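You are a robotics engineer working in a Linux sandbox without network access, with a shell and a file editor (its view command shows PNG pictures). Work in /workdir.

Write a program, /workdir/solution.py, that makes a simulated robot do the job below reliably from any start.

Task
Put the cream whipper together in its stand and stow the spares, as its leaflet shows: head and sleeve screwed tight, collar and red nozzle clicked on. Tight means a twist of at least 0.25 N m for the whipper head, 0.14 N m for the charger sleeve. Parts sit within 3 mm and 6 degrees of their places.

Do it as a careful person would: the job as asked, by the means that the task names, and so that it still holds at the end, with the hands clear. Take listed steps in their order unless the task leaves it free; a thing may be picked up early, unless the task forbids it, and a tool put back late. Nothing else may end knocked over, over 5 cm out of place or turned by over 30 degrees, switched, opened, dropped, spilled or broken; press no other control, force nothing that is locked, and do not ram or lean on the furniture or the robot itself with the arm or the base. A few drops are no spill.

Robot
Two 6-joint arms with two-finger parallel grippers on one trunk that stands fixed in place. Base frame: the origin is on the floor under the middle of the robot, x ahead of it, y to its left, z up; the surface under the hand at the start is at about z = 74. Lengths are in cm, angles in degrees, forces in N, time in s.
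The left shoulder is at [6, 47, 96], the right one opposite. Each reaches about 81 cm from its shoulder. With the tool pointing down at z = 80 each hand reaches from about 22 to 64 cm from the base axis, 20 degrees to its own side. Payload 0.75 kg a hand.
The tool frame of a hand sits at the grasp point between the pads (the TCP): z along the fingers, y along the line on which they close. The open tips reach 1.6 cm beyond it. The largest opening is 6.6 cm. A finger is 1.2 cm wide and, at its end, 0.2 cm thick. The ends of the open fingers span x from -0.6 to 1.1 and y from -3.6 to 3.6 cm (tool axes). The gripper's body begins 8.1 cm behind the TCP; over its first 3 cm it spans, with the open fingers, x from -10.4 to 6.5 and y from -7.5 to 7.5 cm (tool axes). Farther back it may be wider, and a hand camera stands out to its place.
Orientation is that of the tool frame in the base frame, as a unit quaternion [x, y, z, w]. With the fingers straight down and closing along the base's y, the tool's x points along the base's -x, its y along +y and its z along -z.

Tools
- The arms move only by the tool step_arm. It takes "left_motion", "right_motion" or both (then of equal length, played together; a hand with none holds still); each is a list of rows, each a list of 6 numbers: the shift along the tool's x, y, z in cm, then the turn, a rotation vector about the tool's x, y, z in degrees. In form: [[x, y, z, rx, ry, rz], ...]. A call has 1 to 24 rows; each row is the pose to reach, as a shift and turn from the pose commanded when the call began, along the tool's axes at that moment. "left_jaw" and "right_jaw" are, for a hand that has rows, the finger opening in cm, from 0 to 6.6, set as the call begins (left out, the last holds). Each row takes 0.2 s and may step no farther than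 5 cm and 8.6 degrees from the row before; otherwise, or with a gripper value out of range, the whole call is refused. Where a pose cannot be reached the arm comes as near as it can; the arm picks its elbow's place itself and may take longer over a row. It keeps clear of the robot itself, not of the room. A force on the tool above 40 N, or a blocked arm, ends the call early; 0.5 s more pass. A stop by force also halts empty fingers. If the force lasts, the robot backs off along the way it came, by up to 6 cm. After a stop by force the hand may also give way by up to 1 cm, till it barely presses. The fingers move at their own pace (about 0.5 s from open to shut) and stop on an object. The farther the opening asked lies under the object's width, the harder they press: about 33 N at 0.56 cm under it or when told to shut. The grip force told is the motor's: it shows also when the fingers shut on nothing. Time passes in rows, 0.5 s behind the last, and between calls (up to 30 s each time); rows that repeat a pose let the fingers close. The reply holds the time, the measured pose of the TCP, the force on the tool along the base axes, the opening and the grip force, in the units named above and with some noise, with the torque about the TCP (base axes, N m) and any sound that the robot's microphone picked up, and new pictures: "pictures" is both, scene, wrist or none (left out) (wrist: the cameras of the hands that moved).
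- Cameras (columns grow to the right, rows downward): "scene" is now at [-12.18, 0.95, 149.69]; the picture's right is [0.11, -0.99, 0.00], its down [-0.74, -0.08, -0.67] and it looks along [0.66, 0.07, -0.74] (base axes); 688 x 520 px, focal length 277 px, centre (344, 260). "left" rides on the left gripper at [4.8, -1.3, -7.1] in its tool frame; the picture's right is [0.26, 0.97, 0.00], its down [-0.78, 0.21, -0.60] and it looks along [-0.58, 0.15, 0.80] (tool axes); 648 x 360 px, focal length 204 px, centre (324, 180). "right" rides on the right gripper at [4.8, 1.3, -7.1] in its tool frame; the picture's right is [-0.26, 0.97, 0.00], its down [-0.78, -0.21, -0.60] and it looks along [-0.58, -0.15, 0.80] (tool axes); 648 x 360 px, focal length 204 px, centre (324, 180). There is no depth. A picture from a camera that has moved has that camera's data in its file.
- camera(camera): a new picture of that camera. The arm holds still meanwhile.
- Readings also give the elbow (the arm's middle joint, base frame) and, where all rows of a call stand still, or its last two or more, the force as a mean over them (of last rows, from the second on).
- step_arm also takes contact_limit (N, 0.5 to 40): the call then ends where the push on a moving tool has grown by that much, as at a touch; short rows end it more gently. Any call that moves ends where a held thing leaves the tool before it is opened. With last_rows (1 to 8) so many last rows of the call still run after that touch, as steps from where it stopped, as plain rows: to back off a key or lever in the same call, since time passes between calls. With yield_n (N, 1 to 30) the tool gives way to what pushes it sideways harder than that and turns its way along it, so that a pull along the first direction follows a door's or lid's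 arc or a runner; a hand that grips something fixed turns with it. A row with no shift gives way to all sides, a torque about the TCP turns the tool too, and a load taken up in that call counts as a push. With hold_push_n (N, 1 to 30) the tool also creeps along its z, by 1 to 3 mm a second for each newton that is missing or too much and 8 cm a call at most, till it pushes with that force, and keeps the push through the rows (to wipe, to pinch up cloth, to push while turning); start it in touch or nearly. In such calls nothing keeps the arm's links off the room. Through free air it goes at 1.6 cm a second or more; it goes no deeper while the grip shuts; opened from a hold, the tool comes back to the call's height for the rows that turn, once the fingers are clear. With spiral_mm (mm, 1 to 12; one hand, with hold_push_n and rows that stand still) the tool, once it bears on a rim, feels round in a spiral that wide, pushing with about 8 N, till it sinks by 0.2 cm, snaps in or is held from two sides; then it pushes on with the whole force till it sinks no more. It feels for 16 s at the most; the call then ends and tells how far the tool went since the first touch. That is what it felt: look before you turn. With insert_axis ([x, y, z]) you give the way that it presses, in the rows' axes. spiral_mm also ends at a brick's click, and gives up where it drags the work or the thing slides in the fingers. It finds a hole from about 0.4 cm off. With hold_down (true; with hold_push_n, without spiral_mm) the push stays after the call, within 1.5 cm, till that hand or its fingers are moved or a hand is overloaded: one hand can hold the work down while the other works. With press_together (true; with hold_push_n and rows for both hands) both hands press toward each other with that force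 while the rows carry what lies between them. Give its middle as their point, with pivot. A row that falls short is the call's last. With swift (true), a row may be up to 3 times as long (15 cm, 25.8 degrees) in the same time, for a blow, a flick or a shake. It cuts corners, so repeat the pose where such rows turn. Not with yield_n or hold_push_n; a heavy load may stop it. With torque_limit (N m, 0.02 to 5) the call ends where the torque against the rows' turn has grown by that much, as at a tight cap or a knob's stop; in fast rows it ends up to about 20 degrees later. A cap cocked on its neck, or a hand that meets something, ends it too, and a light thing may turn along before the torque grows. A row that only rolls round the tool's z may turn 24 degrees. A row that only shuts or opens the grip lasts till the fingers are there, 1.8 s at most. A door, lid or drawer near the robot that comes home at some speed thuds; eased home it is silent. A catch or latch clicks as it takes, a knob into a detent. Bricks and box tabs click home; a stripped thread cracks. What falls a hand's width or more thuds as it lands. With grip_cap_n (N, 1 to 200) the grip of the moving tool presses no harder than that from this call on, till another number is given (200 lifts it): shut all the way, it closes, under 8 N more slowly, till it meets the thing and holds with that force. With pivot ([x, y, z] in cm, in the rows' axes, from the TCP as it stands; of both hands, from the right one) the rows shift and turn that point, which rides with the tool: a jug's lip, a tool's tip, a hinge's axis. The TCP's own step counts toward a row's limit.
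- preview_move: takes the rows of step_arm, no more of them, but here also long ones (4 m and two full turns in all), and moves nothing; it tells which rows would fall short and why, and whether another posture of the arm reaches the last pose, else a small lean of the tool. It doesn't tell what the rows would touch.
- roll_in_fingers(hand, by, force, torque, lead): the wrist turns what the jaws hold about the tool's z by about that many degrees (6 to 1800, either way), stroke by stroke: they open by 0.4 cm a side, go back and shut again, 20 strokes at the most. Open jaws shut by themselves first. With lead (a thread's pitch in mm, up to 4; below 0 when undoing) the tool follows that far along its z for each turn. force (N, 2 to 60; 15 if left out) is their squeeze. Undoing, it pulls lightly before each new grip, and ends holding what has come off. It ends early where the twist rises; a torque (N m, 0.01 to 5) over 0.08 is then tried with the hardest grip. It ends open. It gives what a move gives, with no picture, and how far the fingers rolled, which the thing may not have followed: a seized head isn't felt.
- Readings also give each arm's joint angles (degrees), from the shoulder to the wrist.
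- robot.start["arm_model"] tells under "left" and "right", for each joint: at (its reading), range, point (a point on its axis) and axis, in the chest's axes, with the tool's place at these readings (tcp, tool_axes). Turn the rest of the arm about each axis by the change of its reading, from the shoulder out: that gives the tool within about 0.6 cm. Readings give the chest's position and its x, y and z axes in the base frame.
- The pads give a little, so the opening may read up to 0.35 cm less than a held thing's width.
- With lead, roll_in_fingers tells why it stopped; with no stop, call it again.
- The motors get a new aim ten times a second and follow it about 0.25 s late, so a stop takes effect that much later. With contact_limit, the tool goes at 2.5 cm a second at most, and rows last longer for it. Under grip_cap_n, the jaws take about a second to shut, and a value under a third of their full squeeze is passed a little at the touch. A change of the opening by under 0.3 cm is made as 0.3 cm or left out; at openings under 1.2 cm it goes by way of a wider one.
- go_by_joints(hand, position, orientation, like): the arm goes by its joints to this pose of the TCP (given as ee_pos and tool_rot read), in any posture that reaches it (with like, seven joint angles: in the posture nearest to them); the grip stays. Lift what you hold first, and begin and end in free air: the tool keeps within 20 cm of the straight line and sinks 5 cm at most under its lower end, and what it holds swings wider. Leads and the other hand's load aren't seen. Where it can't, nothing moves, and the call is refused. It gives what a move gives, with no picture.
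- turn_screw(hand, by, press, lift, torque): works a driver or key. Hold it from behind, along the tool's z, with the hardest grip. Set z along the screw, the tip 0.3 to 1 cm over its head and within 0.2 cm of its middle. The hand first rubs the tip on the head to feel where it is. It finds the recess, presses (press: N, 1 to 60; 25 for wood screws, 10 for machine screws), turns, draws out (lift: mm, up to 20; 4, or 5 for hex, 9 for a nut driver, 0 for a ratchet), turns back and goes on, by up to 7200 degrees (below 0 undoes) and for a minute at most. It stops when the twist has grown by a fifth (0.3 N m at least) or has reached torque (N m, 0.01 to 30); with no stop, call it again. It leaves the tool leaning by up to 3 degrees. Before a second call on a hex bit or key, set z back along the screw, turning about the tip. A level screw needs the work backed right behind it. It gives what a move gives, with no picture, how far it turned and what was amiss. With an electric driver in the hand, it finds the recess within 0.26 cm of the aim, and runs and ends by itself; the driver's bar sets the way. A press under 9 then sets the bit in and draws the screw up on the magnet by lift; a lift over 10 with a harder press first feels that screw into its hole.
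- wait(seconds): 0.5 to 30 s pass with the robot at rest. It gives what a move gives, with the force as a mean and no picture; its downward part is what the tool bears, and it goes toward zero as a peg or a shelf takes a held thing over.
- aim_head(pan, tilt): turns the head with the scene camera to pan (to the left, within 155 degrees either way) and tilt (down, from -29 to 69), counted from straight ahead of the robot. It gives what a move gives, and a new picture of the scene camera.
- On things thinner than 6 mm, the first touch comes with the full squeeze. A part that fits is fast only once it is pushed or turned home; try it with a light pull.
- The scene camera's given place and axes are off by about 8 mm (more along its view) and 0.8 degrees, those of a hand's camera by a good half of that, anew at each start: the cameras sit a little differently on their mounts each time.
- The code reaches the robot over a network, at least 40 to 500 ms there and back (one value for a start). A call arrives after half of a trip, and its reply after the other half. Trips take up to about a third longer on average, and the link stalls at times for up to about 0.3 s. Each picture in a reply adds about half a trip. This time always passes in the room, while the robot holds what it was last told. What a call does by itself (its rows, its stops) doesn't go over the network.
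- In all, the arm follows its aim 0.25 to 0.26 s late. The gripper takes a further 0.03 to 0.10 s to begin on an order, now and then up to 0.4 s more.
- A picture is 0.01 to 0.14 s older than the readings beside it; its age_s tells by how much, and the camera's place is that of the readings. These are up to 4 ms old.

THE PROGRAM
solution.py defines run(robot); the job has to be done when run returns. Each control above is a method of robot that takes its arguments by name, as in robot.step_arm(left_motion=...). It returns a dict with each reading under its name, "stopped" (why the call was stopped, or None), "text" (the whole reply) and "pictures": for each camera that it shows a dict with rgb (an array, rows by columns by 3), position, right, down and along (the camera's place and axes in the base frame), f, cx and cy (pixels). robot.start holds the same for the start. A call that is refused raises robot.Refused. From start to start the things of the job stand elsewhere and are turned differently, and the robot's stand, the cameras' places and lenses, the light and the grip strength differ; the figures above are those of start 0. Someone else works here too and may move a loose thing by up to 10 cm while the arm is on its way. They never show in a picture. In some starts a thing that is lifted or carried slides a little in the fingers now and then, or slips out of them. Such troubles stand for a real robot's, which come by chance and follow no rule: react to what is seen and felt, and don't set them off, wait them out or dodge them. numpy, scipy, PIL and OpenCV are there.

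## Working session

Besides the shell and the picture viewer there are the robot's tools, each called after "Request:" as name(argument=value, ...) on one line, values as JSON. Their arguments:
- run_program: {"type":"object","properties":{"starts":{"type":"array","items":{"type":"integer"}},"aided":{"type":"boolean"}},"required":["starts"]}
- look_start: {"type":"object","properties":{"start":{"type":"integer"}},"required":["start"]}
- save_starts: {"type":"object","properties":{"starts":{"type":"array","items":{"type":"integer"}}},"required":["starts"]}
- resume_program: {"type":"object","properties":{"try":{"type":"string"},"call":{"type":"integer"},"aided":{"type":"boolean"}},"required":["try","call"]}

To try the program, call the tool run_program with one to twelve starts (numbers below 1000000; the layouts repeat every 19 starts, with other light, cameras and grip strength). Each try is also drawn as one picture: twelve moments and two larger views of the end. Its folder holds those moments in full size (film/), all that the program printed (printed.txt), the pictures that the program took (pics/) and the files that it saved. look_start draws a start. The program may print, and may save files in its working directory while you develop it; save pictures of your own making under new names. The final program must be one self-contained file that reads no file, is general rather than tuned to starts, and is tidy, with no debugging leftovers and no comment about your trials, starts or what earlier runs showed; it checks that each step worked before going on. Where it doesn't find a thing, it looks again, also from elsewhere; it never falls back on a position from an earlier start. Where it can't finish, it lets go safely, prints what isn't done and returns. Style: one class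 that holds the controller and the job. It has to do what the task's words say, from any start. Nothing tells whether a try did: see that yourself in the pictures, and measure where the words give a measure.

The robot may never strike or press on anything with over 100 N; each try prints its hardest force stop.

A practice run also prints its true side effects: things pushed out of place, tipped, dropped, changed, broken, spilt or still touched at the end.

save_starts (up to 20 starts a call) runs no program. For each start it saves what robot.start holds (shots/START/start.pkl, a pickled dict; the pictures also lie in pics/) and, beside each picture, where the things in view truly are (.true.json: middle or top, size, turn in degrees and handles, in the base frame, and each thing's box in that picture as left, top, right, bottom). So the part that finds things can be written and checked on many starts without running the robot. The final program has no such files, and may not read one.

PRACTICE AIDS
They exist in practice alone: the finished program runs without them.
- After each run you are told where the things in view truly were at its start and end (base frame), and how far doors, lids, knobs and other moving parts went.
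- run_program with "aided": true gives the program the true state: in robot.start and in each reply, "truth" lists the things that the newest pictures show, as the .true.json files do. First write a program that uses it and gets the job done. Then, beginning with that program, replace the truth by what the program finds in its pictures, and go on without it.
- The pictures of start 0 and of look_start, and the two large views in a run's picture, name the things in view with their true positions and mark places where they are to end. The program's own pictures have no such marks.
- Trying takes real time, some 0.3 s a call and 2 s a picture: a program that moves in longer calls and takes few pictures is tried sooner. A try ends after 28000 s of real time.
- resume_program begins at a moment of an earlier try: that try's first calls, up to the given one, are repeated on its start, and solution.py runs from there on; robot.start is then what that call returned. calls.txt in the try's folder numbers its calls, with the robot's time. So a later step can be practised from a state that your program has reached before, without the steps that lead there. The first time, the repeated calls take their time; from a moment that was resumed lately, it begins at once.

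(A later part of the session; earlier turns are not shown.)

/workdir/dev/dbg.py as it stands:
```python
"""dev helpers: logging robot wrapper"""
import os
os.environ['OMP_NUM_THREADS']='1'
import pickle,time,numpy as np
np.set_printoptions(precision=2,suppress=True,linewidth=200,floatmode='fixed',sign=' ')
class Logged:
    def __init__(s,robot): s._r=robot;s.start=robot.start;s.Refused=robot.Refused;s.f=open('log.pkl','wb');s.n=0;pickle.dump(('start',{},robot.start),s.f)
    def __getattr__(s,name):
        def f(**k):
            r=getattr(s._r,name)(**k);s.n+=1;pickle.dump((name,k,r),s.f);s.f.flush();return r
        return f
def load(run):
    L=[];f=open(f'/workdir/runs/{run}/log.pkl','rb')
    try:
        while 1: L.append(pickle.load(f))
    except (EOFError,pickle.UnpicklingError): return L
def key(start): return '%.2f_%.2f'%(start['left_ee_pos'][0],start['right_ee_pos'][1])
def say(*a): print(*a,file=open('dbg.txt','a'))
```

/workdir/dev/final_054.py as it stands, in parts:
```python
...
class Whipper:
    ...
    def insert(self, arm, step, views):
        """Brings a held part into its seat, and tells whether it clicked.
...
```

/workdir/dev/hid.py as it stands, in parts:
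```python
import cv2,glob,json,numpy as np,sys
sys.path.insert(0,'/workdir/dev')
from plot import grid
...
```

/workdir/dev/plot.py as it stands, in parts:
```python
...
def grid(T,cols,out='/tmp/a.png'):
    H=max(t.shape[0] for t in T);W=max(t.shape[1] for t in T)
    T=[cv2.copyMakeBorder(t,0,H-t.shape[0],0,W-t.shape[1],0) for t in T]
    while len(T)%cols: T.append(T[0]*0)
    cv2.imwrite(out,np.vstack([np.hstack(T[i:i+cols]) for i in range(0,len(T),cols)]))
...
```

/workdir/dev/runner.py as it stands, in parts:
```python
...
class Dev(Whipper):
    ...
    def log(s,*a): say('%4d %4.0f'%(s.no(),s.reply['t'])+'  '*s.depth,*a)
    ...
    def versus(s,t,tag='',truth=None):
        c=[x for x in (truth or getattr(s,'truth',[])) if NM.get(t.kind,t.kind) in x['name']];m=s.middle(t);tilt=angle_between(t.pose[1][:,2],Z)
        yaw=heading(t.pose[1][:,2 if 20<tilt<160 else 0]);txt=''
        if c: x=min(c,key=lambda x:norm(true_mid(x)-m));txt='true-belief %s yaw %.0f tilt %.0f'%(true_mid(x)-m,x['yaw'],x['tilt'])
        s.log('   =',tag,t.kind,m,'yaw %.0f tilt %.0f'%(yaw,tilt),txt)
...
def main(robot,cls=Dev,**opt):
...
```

View /tmp/hid.png

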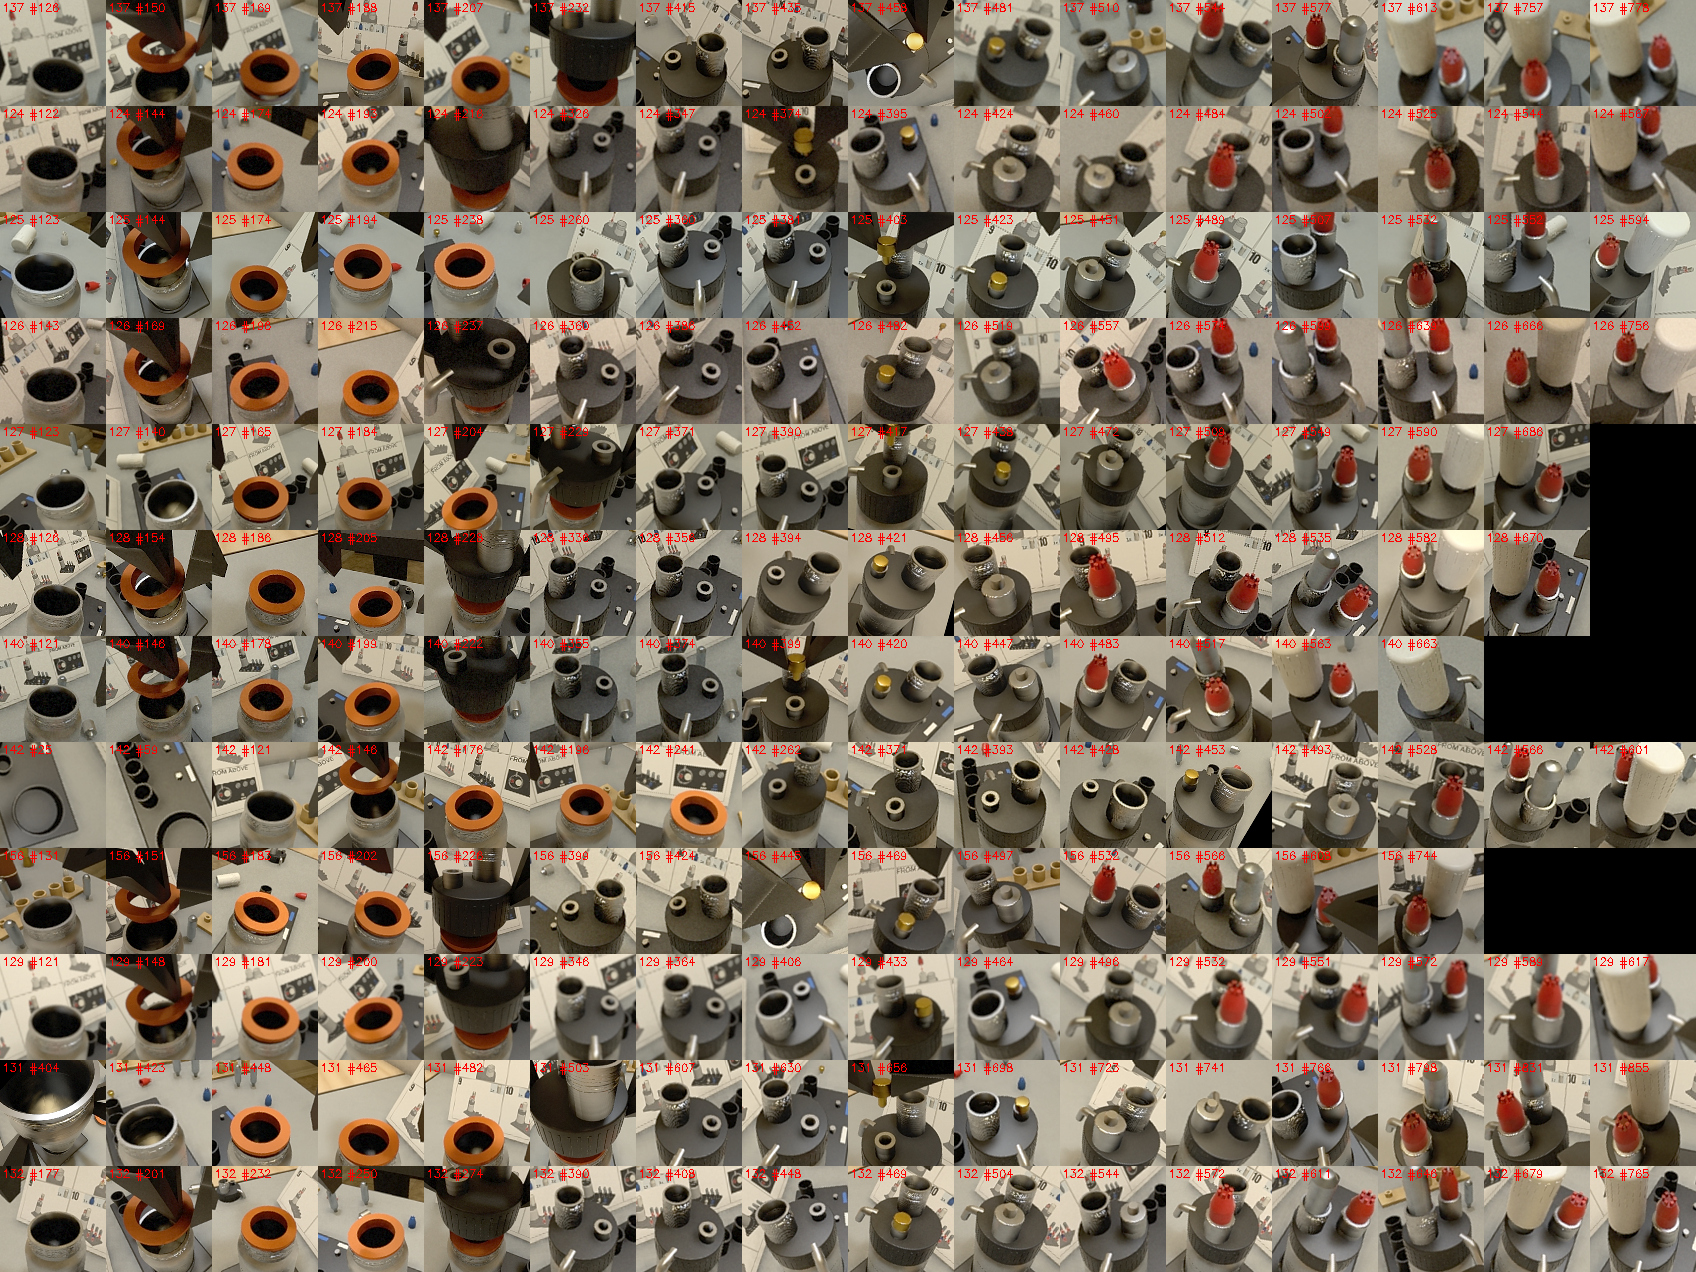

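```bash
cd /workdir && for r in 054_start137 055_start142 055_start156; do echo $r $(grep camera runs/$r/calls.txt | awk '$1>170 && $1<480{print $1}'); done
cd dev && ../py - <<'EOF'
import glob,cv2,numpy as np
from plot import grid
T=[]
for run,a,b,k in (('055_start131',95,410,18),('054_start125',195,235,6),('055_start142',198,238,6)):
    F=[f for f in sorted(glob.glob(f'/workdir/runs/{run}/pics/*t.png'),key=lambda p:int(p.split('/')[-1].split('_')[0])) if a<int(f.split('/')[-1].split('_')[0])<b]
    for i in np.linspace(0,len(F)-1,k).astype(int):
        im=np.uint8(255*(cv2.resize(cv2.imread(F[i]),(280,156),interpolation=cv2.INTER_AREA)/255.)**.7);cv2.putText(im,run[-3:]+' '+F[i].split('/')[-1][:-4],(2,12),0,.45,(0,0,255));T.append(im)
grid(T,6,'/tmp/slip.png')
EOF
```

```text
054_start137 174 177 179 181 183 185 189 197 205 208 368 371 387 390 392 395 397 399 402 409 421 424 427 429 431 433 438 444 459 461 463 465 467 469 472
055_start142 172 174 177 186 188 191 194 196 198 200 202 204 206 209 215 224 227 325 328 346 349 351 353 357 366 375 377 379 381 385 393 403 405 409 411 413 415 419 427 442 444 446 448 450 452 456 465 475 477
055_start156 171 173 175 177 179 183 191 201 204 352 355 376 379 381 384 386 388 391 396 408 411 414 417 419 421 426 433 446 448 450 453 455 457 460 467
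```

View /tmp/slip.png

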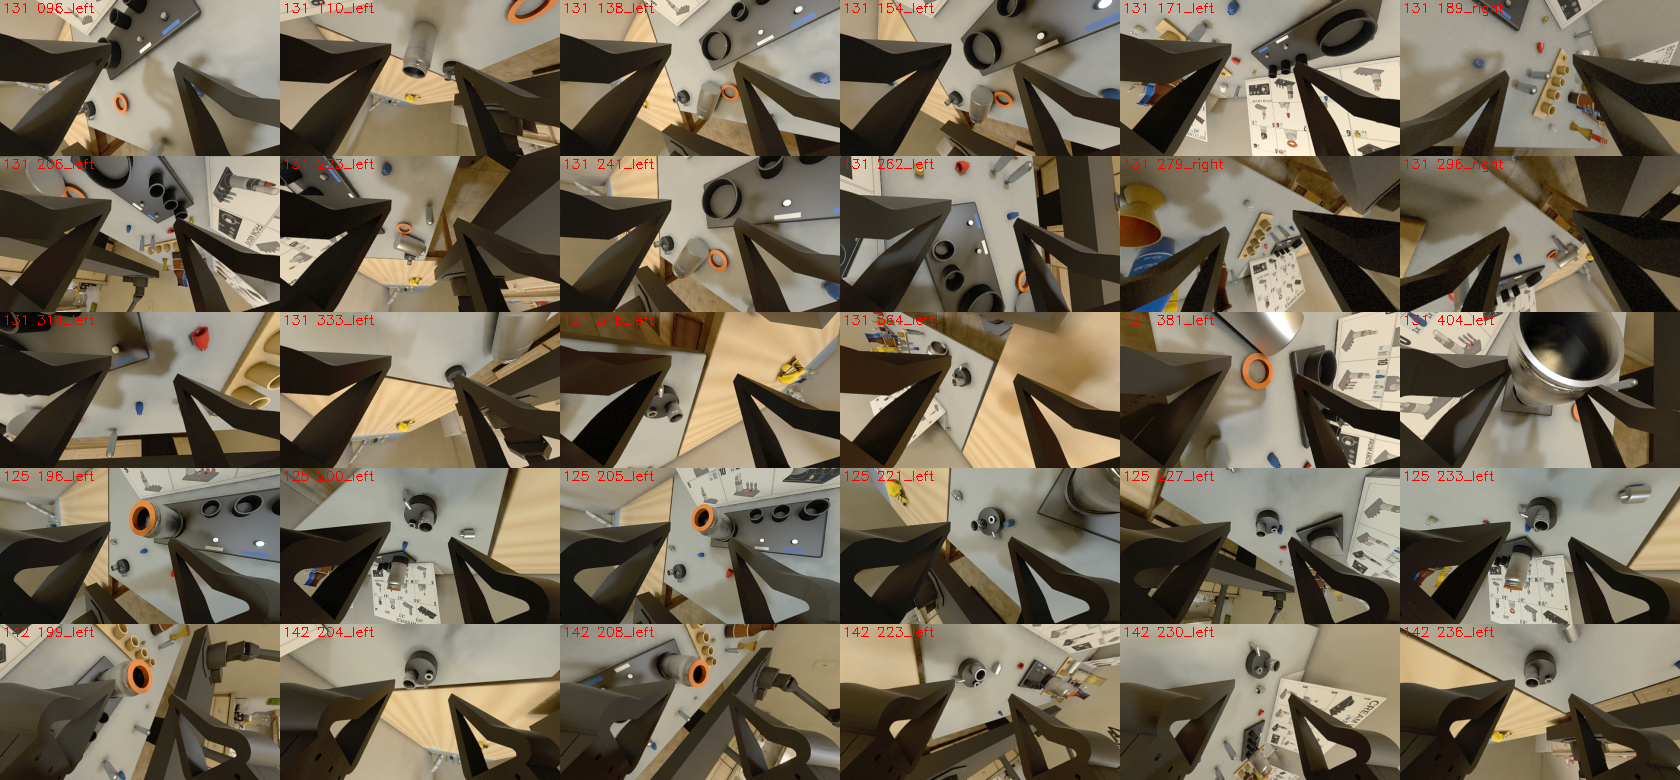

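```bash
cd /workdir && sed -n 955,1373p solution.py
```

```text
    # ------------------------------------------------------------ finding things
    def score_of(self, thing, views):
        return self.match(thing, views, np.zeros((1, 3)))[0]

    def match(self, thing, views, shifts):
        """How well the run of the pictures' edges suits a thing, for each of some shifts."""
        total, count = np.zeros(len(shifts)), np.full(len(shifts), 3.0 * len(views) + 10)
        wide = norm(shifts).max() > 2.5
        for view in views:
            if wide and not self.in_sight(view, project(view, self.middle(thing) + shifts[::7])).any():
                continue
            points, _, normals = self.edges_in(view, thing, wide or view.covered, thing.kind == "collar")
            stride = 1 + len(points) // (32 if wide and not thing.shape.knobs else 70)
            (nu, nv), points = normals[::stride].T, points[::stride]
            if len(points):
                local = sum(np.float32(part @ view.pose[1]) for part in (points - view.pose[0], shifts[:, None]))
                grain = sample(view.grain, local[..., :2] * (view.f / np.maximum(local[..., 2:], 0.01))
                               + np.float32(view.centre)).reshape(len(shifts), -1)
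                total += grain @ np.float32([nu ** 2 - nv ** 2, 2 * nu * nv, 0 * nu]).T.ravel()
                count += np.sqrt(grain[:, 2::3].sum(1) * len(points))
        return total / count

    def best_of(self, thing, views, poses, shifts, toll=0.01):
        """Puts a thing at the pose and shift that suit the pictures best."""
        found = []
        for thing.pose in poses:
            scores = self.match(thing, views, shifts) - toll * norm(shifts)
            found.append((scores.max(), (thing.pose[0] + shifts[scores.argmax()], thing.pose[1])))
        score, thing.pose = max(found, key=lambda each: each[0])
        return score

    @staticmethod
    def in_sight(view, pixels):
        return sample(view.open, pixels) > 0

    def chart(self, view, ground):
        """Adds to a picture where it shows each spot of the ground, and in what tint against the bare table."""
        view.ground, sight = np.float32(project(view, ground).clip(-9, 9999)), view.pose[0] - ground
        view.shown = self.in_sight(view, view.ground) & (sight[..., 2] > 0.45 * norm(sight))
        for thing in self.things:
            if thing.kind == "leaflet":
                view.shown[view.shown.copy()] = ~self.hidden_by(thing, ground[view.shown], view.pose[0])
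        view.tints = tint_of(sample(view.rgb, view.ground))
        table = view.shown & (np.abs(ground - [42, 5, TABLE]) < [18, 40, 1]).all(-1)
        view.cast = np.median(view.tints[table if table.sum() > 0.2 * view.shown.sum() else view.shown], 0)
        view.tints -= view.cast

    def overview(self, views, brink=0.0):
        """The table from above: the tint that most pictures show, and how near an edge is in every one of them.

        The table is taken to reach beyond its edges by a brink."""
        tints, edges = [], []
        for view in views:
            edge, clear = (cv2.GaussianBlur(cv2.remap(each, view.ground, None, cv2.INTER_LINEAR), (0, 0), 2.5)
                           for each in (np.hypot(view.grain[..., 0], view.grain[..., 1]), np.float32(view.open)))
            shown = view.shown & (clear > 0.6)
            tints.append(np.where(shown[..., None], view.tints, 9))
            edges.append(np.where(shown, edge / (clear + 0.01), 9))
        count, edge = np.sum(np.less(edges, 9), 0), np.minimum(np.min(edges, 0), 0.8)
        tint = np.take_along_axis(np.sort(np.stack(tints, -1)), count[..., None, None] // 2, -1)[..., 0]
        bare = cv2.erode(np.uint8((edge < 0.25) & (norm(tint / [0.5, 0.12, 0.15]) < 1)), np.ones((7, 7), np.uint8))
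        table = cv2.morphologyEx(np.pad(bare, 50), cv2.MORPH_CLOSE, np.ones((95, 95), np.uint8))[50:-50, 50:-50]
        table = cv2.dilate(table, np.ones([int(2 * brink / CELL) + 1] * 2, np.uint8))
        return Record(views=views, tint=tint, edge=edge, trust=np.minimum(count / 3, 1) ** 2, table=table)

    @staticmethod
    def likeness(kind, overview):
        wanted = KINDS[kind].tint
        tolerance = [0.35, 0.15, 0.15] + 0.3 * norm(wanted[1:])
        return overview.trust / (1 + norm((overview.tint - wanted) / tolerance) ** 4)

    def floor_under(self, spots):
        """The height of the table, or of a plate on it."""
        floor = np.full(spots.shape[:-1], TABLE)
        for thing in self.things:
            if thing.kind in ("block", "stand"):
                over = (np.abs((spots - thing.pose[0]) @ thing.pose[1]) < thing.shape.plate)[..., :2].all(-1)
                floor = np.where(over, thing.pose[0][2] + thing.shape.plate[2], floor)
        return floor

    @staticmethod
    def resting(shape, spot, tilt, yaw):
        """The pose of a shape that rests on a spot, its middle over it."""
        rotation = about(Z, yaw) @ about(Y, tilt)
        lowest = (shape.rims[:, 0] @ rotation[2]).min()
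        return spot - rotation[:, 2] * [1, 1, 0] * shape.height / 2 - lowest * Z, rotation

    def hunches(self, kind, overview):
        """Patches of spots at which something of a kind's tint stands, the likeliest first."""
        radius = KINDS[kind].shape.pieces[0].r.max()
        edged = np.clip(overview.edge / 0.2 - 0.3 if radius > 2 else overview.edge * overview.table / 0.2 - 1, 0, 1)
        looks = cv2.blur(self.likeness(kind, overview) * edged, [int(1.6 * radius / CELL) | 1] * 2)
        likely = looks > max(0.2 * looks.max(), 0.03)
        spots, looks = GROUND[likely], looks[likely]
        spots[:, 2] = self.floor_under(spots)
        for thing in self.things:
            free = self.distance_to(thing, spots + [[0.9 * Z], [1.7 * Z]]).min(0) > 0.6 * min(radius, 1.2)
            spots, looks = spots[free], looks[free]
        patch = (spots // 10) @ [100, 1, 0]
        return [spots[patch == each] for each in sorted(set(patch), key=lambda each: -looks[patch == each].max())]

    @staticmethod
    def yaws(shape, tilt, step):
        """Yaws between which a shape's ends move by about a step."""
        return [0] if not shape.knobs and tilt % 180 == 0 else np.arange(0, 360, min(57 * step / shape.bound, 30))

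    def examine(self, kind, views, spots, step=0.8):
        """The thing of a kind that best suits the pictures at one of some spots, whichever way it rests."""
        shape, centre, choices = KINDS[kind].shape, spots.mean(0), []
        for tilt in KINDS[kind].rests:
            thing = Record(kind=kind, shape=shape, host=None)
            poses = [self.resting(shape, centre, tilt, yaw) for yaw in self.yaws(shape, tilt, step)]
            thing.score = self.best_of(thing, views, poses, spots - centre, 0)
            if thing.score > 0.15:
                self.fit(thing, views, [0.3, 0.3, 0.08, 0, 0, 10], reach=2)
                thing.score = self.score_of(thing, views) * self.roundness(thing, views)
            thing.score -= 0.06 * (tilt != KINDS[kind].rests[0])
            choices.append(thing)
        return max(choices, key=lambda thing: thing.score)

    def roundness(self, thing, views):
        """1 where most pictures show edges of all directions at a small thing, less for a mere straight edge."""
        middle, shares = self.middle(thing), []
        for view in views if thing.shape.bound < 2 else []:
            patch = middle + disc(1, 0.11) @ swing(Z, unit(middle - view.pose[0])).T * thing.shape.bound
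            grain = sample(view.grain, project(view, patch))
            if grain[:, 2].mean() > 0.7 and self.shows(view, middle[None], [thing])[0]:
                shares.append((norm(grain[:, :2]).sum() - norm(grain[:, :2].sum(0))) / grain[:, 2].sum())
        return np.clip(np.quantile(shares, 0.3) / 0.16, 0.4, 1) if shares else 1

    def find_leaflets(self, scene, views):
        """The leaflets lean back in a row behind the things, where the head's camera shows them whole."""
        for y in (10, -58):
            leaflet = Record(kind="leaflet", shape=LEAFLET, host=None)
            poses = [self.resting(LEAFLET, np.array([67, y, TABLE]), -60, yaw) for yaw in np.arange(-9, 10, 1.5)]
            if self.best_of(leaflet, [scene], poses, disc(24, 0.3) * [0.6, 1, 1], 0) > 0.25:
                self.best_of(leaflet, views, [(leaflet.pose[0], pose[1]) for pose in poses], disc(7, 0.3))
                self.fit(leaflet, views, [1, 1, 0.2, 0, 1, 2])
                self.things.append(leaflet)

    def find_plate(self, kind, overview):
        """The stand or the block: an oblong of its tint with other tints around, either way round."""
        shape, looks, found = KINDS[kind].shape, self.likeness(kind, overview), []
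        patch = GROUND[:141, :141] - GROUND[70, 70]
        for yaw in range(0, 180, 5):
            outside = (np.abs(patch @ about(Z, yaw)) - shape.plate)[..., :2].max(-1)
            inside, around = outside < 0, np.abs(outside - 1.2) < 0.8
            score = cv2.filter2D(looks, -1, inside / inside.sum() - around / around.sum())
            found.append((score.max(), yaw, GROUND.reshape(-1, 3)[score.argmax()] - 0.9 * Z))
        _, yaw, spot = max(found)
        thing = Record(kind=kind, shape=shape, host=None)
        poses = [self.resting(shape, spot, 0, yaw + way + off) for way in (0, 180) for off in range(-6, 7, 2)]
        self.best_of(thing, overview.views, poses, disc(1.8, 0.15))
        thing.score = self.fit(thing, overview.views, [0.5, 0.5, 0.5, 0, 0, 3])
        return thing

    @staticmethod
    def cover(thing, views):
        """Blots a thing's turned pieces out of the pictures, so that their edges aren't taken for another's."""
        corners = (thing.pose[0] + thing.shape.corners @ thing.pose[1].T).reshape(len(thing.shape.solids), -1, 3)
        for view, (solid, points) in product(views, zip(thing.shape.solids, corners)):
            view.covered = True
            if solid[-1] and ((points - view.pose[0]) @ view.pose[1][:, 2]).min() > 0.5:
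                outline = cv2.convexHull(project(view, points).round().astype(np.int32))
                for image in (view.open, view.grain):
                    cv2.fillConvexPoly(image, outline, 0)
                    cv2.polylines(image, [outline], True, 0, 2 if thing.shape.plate else 4)

    def find(self, kinds, views, brink=0.0):
        """Finds one more thing for each of these kinds in some pictures, the clearest first.  Returns those found."""
        for view in views:
            self.chart(view, GROUND + Z * (self.floor_under(GROUND)[..., None] - TABLE))
        for thing in self.things[1:]:
            self.cover(thing, views)
        found, wanted, tried = [], list(kinds), {}
        for share in (0.75, 0.5):
            for kind in list(wanted):
                overview = self.overview(views, brink)
                if KINDS[kind].shape.plate:
                    choices = [self.find_plate(kind, overview)]
                else:
                    patches = {(kind, *spots[0] // 10): spots for spots in self.hunches(kind, overview)}
                    tried.update({key: self.examine(kind, views, patches[key]) for key in patches.keys() - tried})
                    choices = [tried[key] for key in patches]
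                thing = max(choices, key=lambda each: each.score, default=None)
                if thing and thing.score > share * KINDS[kind].score:
                    found.append(thing)
                    wanted.remove(kind)
                    self.things.append(thing)
                    self.cover(thing, views)
                    tried = {key: each for key, each in tried.items() if norm(each.pose[0] - thing.pose[0]) > 8}
        return found

    def vantage(self, arm, thing, target, distance, taken, along):
        """The posture from which a hand's camera best shows a spot on a thing: from a new side, and along a line."""
        eye, axes = self.mount_pose(arm, arm.errors[6:12])
        sight = axes @ unit(np.array([0, -0.3, 1]))
        distances = distance * np.array([1, 1.25, 1.6, 2.1, 2.8])[:, None]
        sights = ATTITUDES @ sight
        eyes = target - distances[..., None] * sights
        q = self.joints_for(arm, (eyes - ATTITUDES @ eye, ATTITUDES))
        cost = (2 * np.log(distances) + np.abs(angle_between(sights, -Z) - 42) / 40
                + np.abs(q - arm.q).max(-1) / 200 + np.where(self.leeway(q) > 3, 0, np.inf)
                + np.maximum(q[..., 4] - 95, 0) / 12 + np.maximum(48 - q[..., 2], 0) / 40 - 5 * np.abs(sights @ along)
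                + sum(np.maximum(60 - angle_between(sights, target - view.pose[0]), 0) / 35 for view in taken))
        order = np.argsort(cost, axis=None)[:np.isfinite(cost).sum()]
        q, eyes = q.reshape(-1, 6)[order], eyes.reshape(-1, 3)[order]
        for first in range(0, len(order), 60):
            batch = slice(first, first + 60)
            free = self.clearance(arm, q[batch], WIDE) > 2
            for other in self.things:
                if other is not thing:
                    free &= ~self.hidden_by(other, target + unit(eyes[batch] - target), eyes[batch])
            if free.any():
                return q[batch][free.argmax()]
        raise RuntimeError(f"the {arm.name} camera can't get a clear view")

    def glance(self, arm):
        return self.prepare(self.look(arm))

    def close_ups(self, arm, thing, target, count=2, distance=None, taken=(), above=0, along=(0, 0, 0)):
        """Some more pictures of a spot on a thing, each from another side, with the hand above a height all around."""
        views, distance, unknown = list(taken), distance or 10.5 + 1.3 * min(thing.shape.bound, 5), self.unknown
        if above:
            self.unknown = unknown + [Record(shape=shape_of(extra=[(50, 0, 0, above, 35, 70, 0)]), pose=TABLETOP)]
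        try:
            for _ in range(count):
                self.travel(arm, self.vantage(arm, thing, target, distance, views, along))
                if arm.jaw < WIDE:
                    self.set_jaw(arm, WIDE, rows=3)
                views.append(self.glance(arm))
                self.doubtful += [part for part in self.loose() if part is not thing
                                  and norm(part.pose[0] - views[-1].pose[0]) < 33 and self.is_gone(part, views[-1])]
        finally:
            self.unknown = unknown
        return views

    def take_stock(self):
        """Calibrates the arms and finds all things, keeping high above them meanwhile."""
        self.things, self.unknown = self.things[:1], [Record(shape=UNSEEN, pose=TABLETOP)]
        self.call("aim_head", pan=-3, tilt=50)
        views = self.survey()
        self.calibrate(views)
        self.park(self.arms[1])
        self.find_leaflets(self.glance(None), [self.prepare(view) for view in views])
        plates = self.find(["block", "stand"], views)
        drop = np.mean([thing.pose[0][2] - TABLE for thing in plates] or [0])
        for arm in self.arms:
            arm.errors[14] -= drop
            arm.cast = np.median([view.cast for view in views if view.arm is arm], 0)
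        for each in views + self.things[1:]:
            each.pose = each.pose[0] - drop * Z, each.pose[1]
        self.find([name for name, kind in KINDS.items() if not kind.shape.plate for _ in range(kind.count)], views)
        self.map_table(views)
        for kind in ("stand", "flask"):
            self.confirm(kind, views)
            if self.is_missing(kind):
                self.search(kind)
        self.unknown = [Record(shape=OFF_MAP, pose=TABLETOP)]
        for kind in GRIPS:
            self.confirm(kind, views)

    def map_table(self, views):
        """Notes the spots that lie well inside the table's edges, and clear of the robot."""
        depth = cv2.distanceTransform(self.overview(views).table, cv2.DIST_L2, 3)[::10, ::5] * CELL
        spots = GROUND[::10, ::5] * [1, 1, 0] + TABLE * Z
        self.inland = spots[(depth > 4.5) & (spots[..., 0] > 28)]
        if not len(self.inland):
            raise RuntimeError("the pictures don't show the table")

    def confirm(self, kind, views):
        """Looks closely at things of a kind that the survey showed poorly, and notes where a missing one may be."""
        faint = [part for part in self.loose() if part.kind == kind and part.score < 0.7 * KINDS[kind].score]
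        for part in faint:
            if not self.is_there(part) and len(faint) < KINDS[kind].count + 2:
                faint += self.find([kind], views)
        for spots in self.hunches(kind, self.overview(views))[:1] if self.is_missing(kind) else []:
            self.last_seen.setdefault(kind, spots.mean(0))

    def is_missing(self, kind):
        return sum(thing.kind == kind for thing in self.things) < KINDS[kind].count

    def is_there(self, part):
        """Whether a close look shows a loose part where it was.  If not, it is forgotten."""
        try:
            return bool(self.inspect(self.nearest_arm(part.pose[0]), part))
        except RuntimeError:
            self.forget(part, self.middle(part))
            return False

    def keep_track(self):
        """Looks for loose parts that are missing, or that a picture has missed.  Tells whether any was gone."""
        for part in self.loose():
            if any(part is each for each in self.doubtful):
                self.is_there(part)
        self.doubtful = []
        missing = [kind for kind in GRIPS if self.is_missing(kind) and kind not in self.lost]
        for kind in missing:
            try:
                self.search(kind)
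            except LookupError:
                self.lost.append(kind)
        return bool(missing)

    def loose(self):
        return [thing for thing in self.things if thing.kind in GRIPS and not thing.host]

    def nearest_arm(self, place):
        return min(self.arms, key=lambda arm: norm(arm.shoulder - place))

    def forget(self, thing, place):
        """Drops a thing from those that are known, and notes where to look for it first."""
        self.things = [each for each in self.things if each is not thing]
        self.last_seen[thing.kind] = np.array([*place[:2], TABLE])

    def search(self, kind, height=0):
        """Looks for a thing from several sides: where it was seen last, then ever farther off."""
        spots = [spot for spot in np.array(list(product((47, 31, 63), range(43, -33, -15), [TABLE])))
                 if all(self.distance_to(thing, spot + 2 * Z) > 0 for thing in self.things if thing.kind == "leaflet")]
        leads = []
        while spots:
            spot = self.last_seen.get(kind, spots[0])
            if len(leads) < 6 and all(norm(spot - lead) > 3 for lead in leads):
                leads.append(spot)
            else:
                spot = spots.pop(norm(spots - leads[0]).argmin())
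            with suppress(RuntimeError):
                views = self.close_ups(self.nearest_arm(spot), None, spot + 2 * Z, 4, 22,
                                       above=max(height, KINDS[kind].shape.height))
                for thing in self.find([kind], views, brink=2.4):
                    if kind not in GRIPS or self.is_there(thing):
                        return thing
        raise LookupError(f"the {kind} is nowhere to be seen")

    def riders(self, host):
        """All that is mounted on a thing, from the bottom up."""
        return [each for thing in self.things if thing.host is host for each in (thing, *self.riders(thing))]

    def shift(self, thing, pose):
        """Notes a new pose for a thing, and with it for all that it bears."""
        for rider in self.riders(thing):
            rider.pose = compose(pose, compose(inverse(thing.pose), rider.pose))
        thing.pose = pose

    def refit(self, thing, views, reach):
        """Corrects a thing's pose by some pictures.  Tells whether they show it."""
        before = thing.pose
        yaws = [yaw for yaw in self.yaws(thing.shape, round(angle_between(thing.pose[1][:, 2], Z), -1), 0.4)
                if min(yaw, 360 - yaw) * thing.shape.bound < 80 * reach]
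        score = self.best_of(thing, views, [(before[0], about(Z, yaw) @ before[1]) for yaw in yaws], disc(reach, 0.08))
        self.fit(thing, views, [0.2, 0.2, 0.1, 0, 0, 5 * (len(yaws) > 1)])
        shown = max(score, self.score_of(thing, views)) > 0.45 * KINDS[thing.kind].score
        thing.pose, after = before, thing.pose
        if shown:
            self.shift(thing, after)
        return shown

    @staticmethod
    def is_off_colour(part, views):
        """Whether what is taken for the pin or a nozzle, whose outlines other things share, has the wrong hue."""
        kinds = ["pin", "red nozzle", "white nozzle", "blue nozzle"]
        spots = compose(part.pose, upright(disc(0.4, 0.1) + 1.3 * Z))[0]
        tint = np.median([tint_of(sample(view.rgb, project(view, spots))) - view.arm.cast for view in views], (0, 1))
        return part.kind in kinds and part.kind != min(kinds, key=lambda kind: norm((tint - KINDS[kind].tint)[1:]))

    def is_gone(self, thing, view):
        """Whether a picture should show a good part of a thing, and doesn't."""
        shown = len(self.edges_in(view, thing)[0])
        return shown > 30 and self.match(thing, [view], disc(0.4, 0.06)).max() < 0.35 * KINDS[thing.kind].score

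    def mouth_signs(self, sleeve, views):
        """How well each picture of an end of the sleeve suits it: the mouth is unevenly lit, the other end evenly."""
        signs = []
        for view, (height, way) in product(views, ((0, -1), (sleeve.shape.height, 1))):
            face = sleeve.pose[0] + (disc(1, 0.15) + height * Z) @ sleeve.pose[1].T
            facing = angle_between(view.pose[0] - face[0], way * sleeve.pose[1][:, 2]) < 68
            if facing and self.shows(view, face, [sleeve]).all():
                signs.append(way * np.log(0.24 / np.log(sample(view.rgb, project(view, face)).mean(1) + 1).std()))
        return signs

    def inspect(self, arm, part):
        """Measures how a loose part lies, from close by.  Returns the pictures."""
        views = self.close_ups(arm, part, self.middle(part), above=2 * (self.middle(part)[2] - TABLE))
        spots = self.middle(part) + disc(1.2, 0.1)
        spots[:, 2] = self.floor_under(self.middle(part))
        self.forget(part, self.middle(part))
        found = self.examine(part.kind, views, spots, 0.3)
        if found.score < 0.75 * KINDS[part.kind].score:
            views = self.close_ups(arm, part, self.middle(found), taken=views, above=part.shape.height)
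            found = self.examine(part.kind, views, spots, 0.3)
        faint = found.score < 0.5 * KINDS[part.kind].score
        if faint or self.is_gone(found, views[-1]) or self.is_off_colour(found, views):
            raise RuntimeError(f"the {part.kind} isn't where it was")
        part.pose = found.pose
        self.things.append(part)
        if part.kind == "sleeve":
            while abs(sum(self.mouth_signs(part, views))) < 0.8 and len(views) < 5:
                views = self.close_ups(arm, part, self.middle(part), 1, taken=views, along=part.pose[1][:, 2])
            if sum(self.mouth_signs(part, views)) < 0:
                part.pose = compose(part.pose, (part.shape.height * Z, DOWN))
        return views

    def inspect_seat(self, arm, step):
        """Measures where the host of a step stands, from close by.  Returns the pictures."""
        host, stand = self.named(step.host), self.named("stand")
        self.shift(host, (np.r_[host.pose[0][:2], LEVELS[host.kind]], host.pose[1]))
        views = self.close_ups(arm, host, self.seat(step)[0] + step.rim * Z, above=STAND.height)
        if self.refit(host, views, 1.5) and not self.is_gone(host, views[-1]):
            return views
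        things, pile = self.things, [*self.riders(stand), stand]
        for thing in pile:
            self.forget(thing, thing.pose[0])
        try:
            moved = self.search("stand", max(thing.pose[0][2] + thing.shape.height for thing in pile) - TABLE)
        finally:
            self.things = things
        self.shift(stand, moved.pose)
        raise RuntimeError(f"the {step.host} wasn't where it had been")
```

```bash
cd /workdir && sed -n 88,135p runs/055_start131/calls.txt | tr '\n' ';'; ls runs/055_start131/pics | grep png | sed -n 22,175p | tr '\n' ' '; cd dev && ../py - <<'EOF'
import glob,cv2,numpy as np
from plot import grid
T=[]
for run,a,b in (('055_start131',97,128),('055_start131',364,400)):
    F=[f for f in sorted(glob.glob(f'/workdir/runs/{run}/pics/*t.png'),key=lambda p:int(p.split('/')[-1].split('_')[0])) if a<int(f.split('/')[-1].split('_')[0])<b][:12]
    for f in F:
        im=np.uint8(255*(cv2.resize(cv2.imread(f),(280,156),interpolation=cv2.INTER_AREA)/255.)**.7);cv2.putText(im,run[-3:]+' '+f.split('/')[-1][:-4],(2,12),0,.45,(0,0,255));T.append(im)
grid(T,6,'/tmp/slip.png')
EOF
```

```text
88 217.7 s step_arm;89 217.9 s camera;90 221.7 s step_arm;91 221.9 s camera;92 227.2 s step_arm;93 227.3 s camera;94 228.7 s step_arm;95 234.3 s step_arm;96 236.0 s step_arm;97 236.2 s camera;98 238.9 s step_arm;99 241.2 s step_arm;100 242.7 s step_arm;101 244.9 s step_arm;102 247.4 s step_arm;103 250.9 s step_arm;104 252.8 s step_arm;105 254.5 s step_arm;106 254.7 s camera;107 257.8 s step_arm;108 258.0 s camera;109 263.6 s step_arm;110 265.5 s step_arm;111 265.7 s camera;112 269.2 s step_arm;113 269.3 s camera;114 275.0 s step_arm;115 275.3 s camera;116 280.4 s step_arm;117 280.5 s camera;118 283.0 s step_arm;119 283.2 s camera;120 288.2 s step_arm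;121 288.4 s camera;122 292.6 s step_arm;123 292.8 s camera;124 297.0 s step_arm;125 297.2 s camera;126 302.0 s step_arm;127 302.2 s camera;128 306.1 s step_arm;129 306.3 s camera;130 310.8 s step_arm;131 310.9 s camera;132 316.4 s step_arm;133 316.6 s camera;134 319.7 s step_arm;135 319.9 s camera;078_right.png 082_right.png 085_right.png 088_scene.png 091_left.png 093_left.png 096_left.png 098_left.png 1004_left.png 1013_left.png 1017_left.png 101_left.png 1020_right.png 1022_right.png 1025_left.png 1028_left.png 1030_left.png 1033_left.png 1037_left.png 103_left.png 1042_left.png 1053_left.png 1056_left.png 105_left.png 1061_right.png 1063_right.png 1066_left.png 1068_left.png 1071_left.png 1074_left.png 1077_left.png 1085_left.png 108_left.png 1097_left.png 1100_left.png 1104_right.png 1106_right.png 1108_right.png 110_left.png 1110_right.png 1115_right.png 1123_right.png 112_left.png 1135_right.png 1137_right.png 115_left.png 117_left.png 122_left.png 132_left.png 134_left.png 138_left.png 140_left.png 142_left.png 145_left.png 147_left.png 149_left.png 151_left.png 154_left.png 156_left.png 158_left.png 160_left.png 163_left.png 165_left.png 167_left.png 171_left.png 173_left.png 175_left.png 178_left.png 181_left.png 183_left.png 186_right.png 189_right.png 191_right.png 193_right.png 198_left.png 200_left.png 202_left.png 204_left.png 206_left.png 209_left.png 212_left.png 214_left.png 216_left.png 218_left.png 221_left.png 223_left.png 226_right.png 228_right.png 231_right.png 233_right.png 236_left.png 239_left.png 241_left.png 244_left.png 248_right.png 251_right.png 254_right.png 256_right.png 259_left.png 262_left.png 264_left.png 267_left.png 269_left.png 271_left.png 273_left.png 275_left.png 279_right.png 282_right.png 284_right.png 286_right.png 288_right.png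 290_right.png 294_right.png 296_right.png 299_left.png 302_left.png 304_left.png 306_left.png 310_left.png 312_left.png 314_left.png 316_left.png 319_right.png 323_right.png 325_right.png 327_right.png 331_left.png 333_left.png 335_left.png 337_left.png 340_left.png 342_left.png 344_left.png 346_left.png 348_left.png 350_left.png 352_left.png 354_left.png 356_left.png 359_left.png 362_left.png 364_left.png 366_left.png 369_left.png 371_left.png 373_left.png 376_left.png 378_left.png 381_left.png 384_left.png 386_left.png 388_left.png 390_left.png 392_left.png 
```

View /tmp/slip.png

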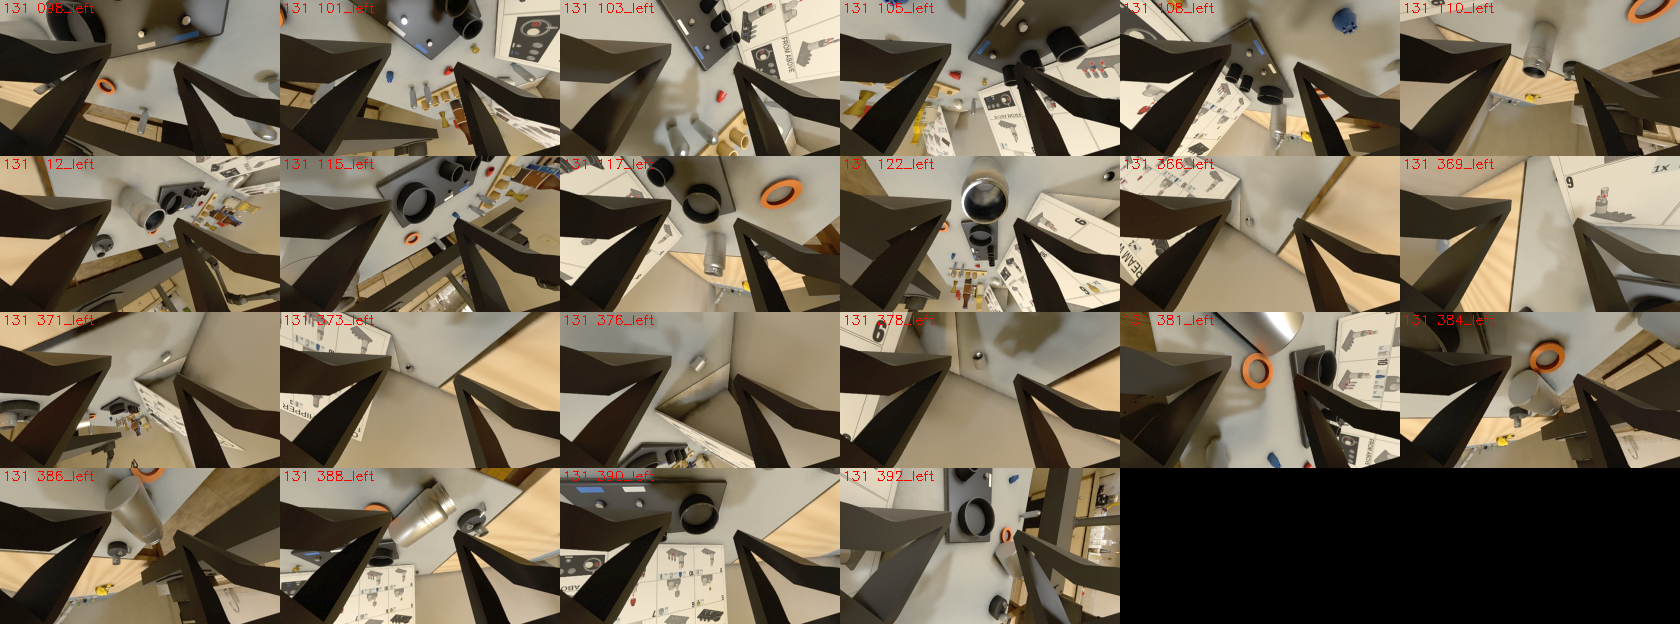

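```bash
cd /workdir && cat > solution.py <<'EOF'
import sys;sys.path.insert(0,'/workdir/dev')
from runner import *
class T(Dev):
    def find(s,kinds,views,brink=0.0):
        r=super().find(kinds,views,brink)
        if brink:
            s.log('   find',kinds,[v.no for v in views],len(r))
            for t in r: s.versus(t,'%.2f'%t.score)
        return r
def run(robot): main(robot,T,last=0,drop={2:{0:.3},3:{0:.45},11:{0:.3},13:{0:.5},16:{0:.4}})
EOF
```

```text
(no output)
```

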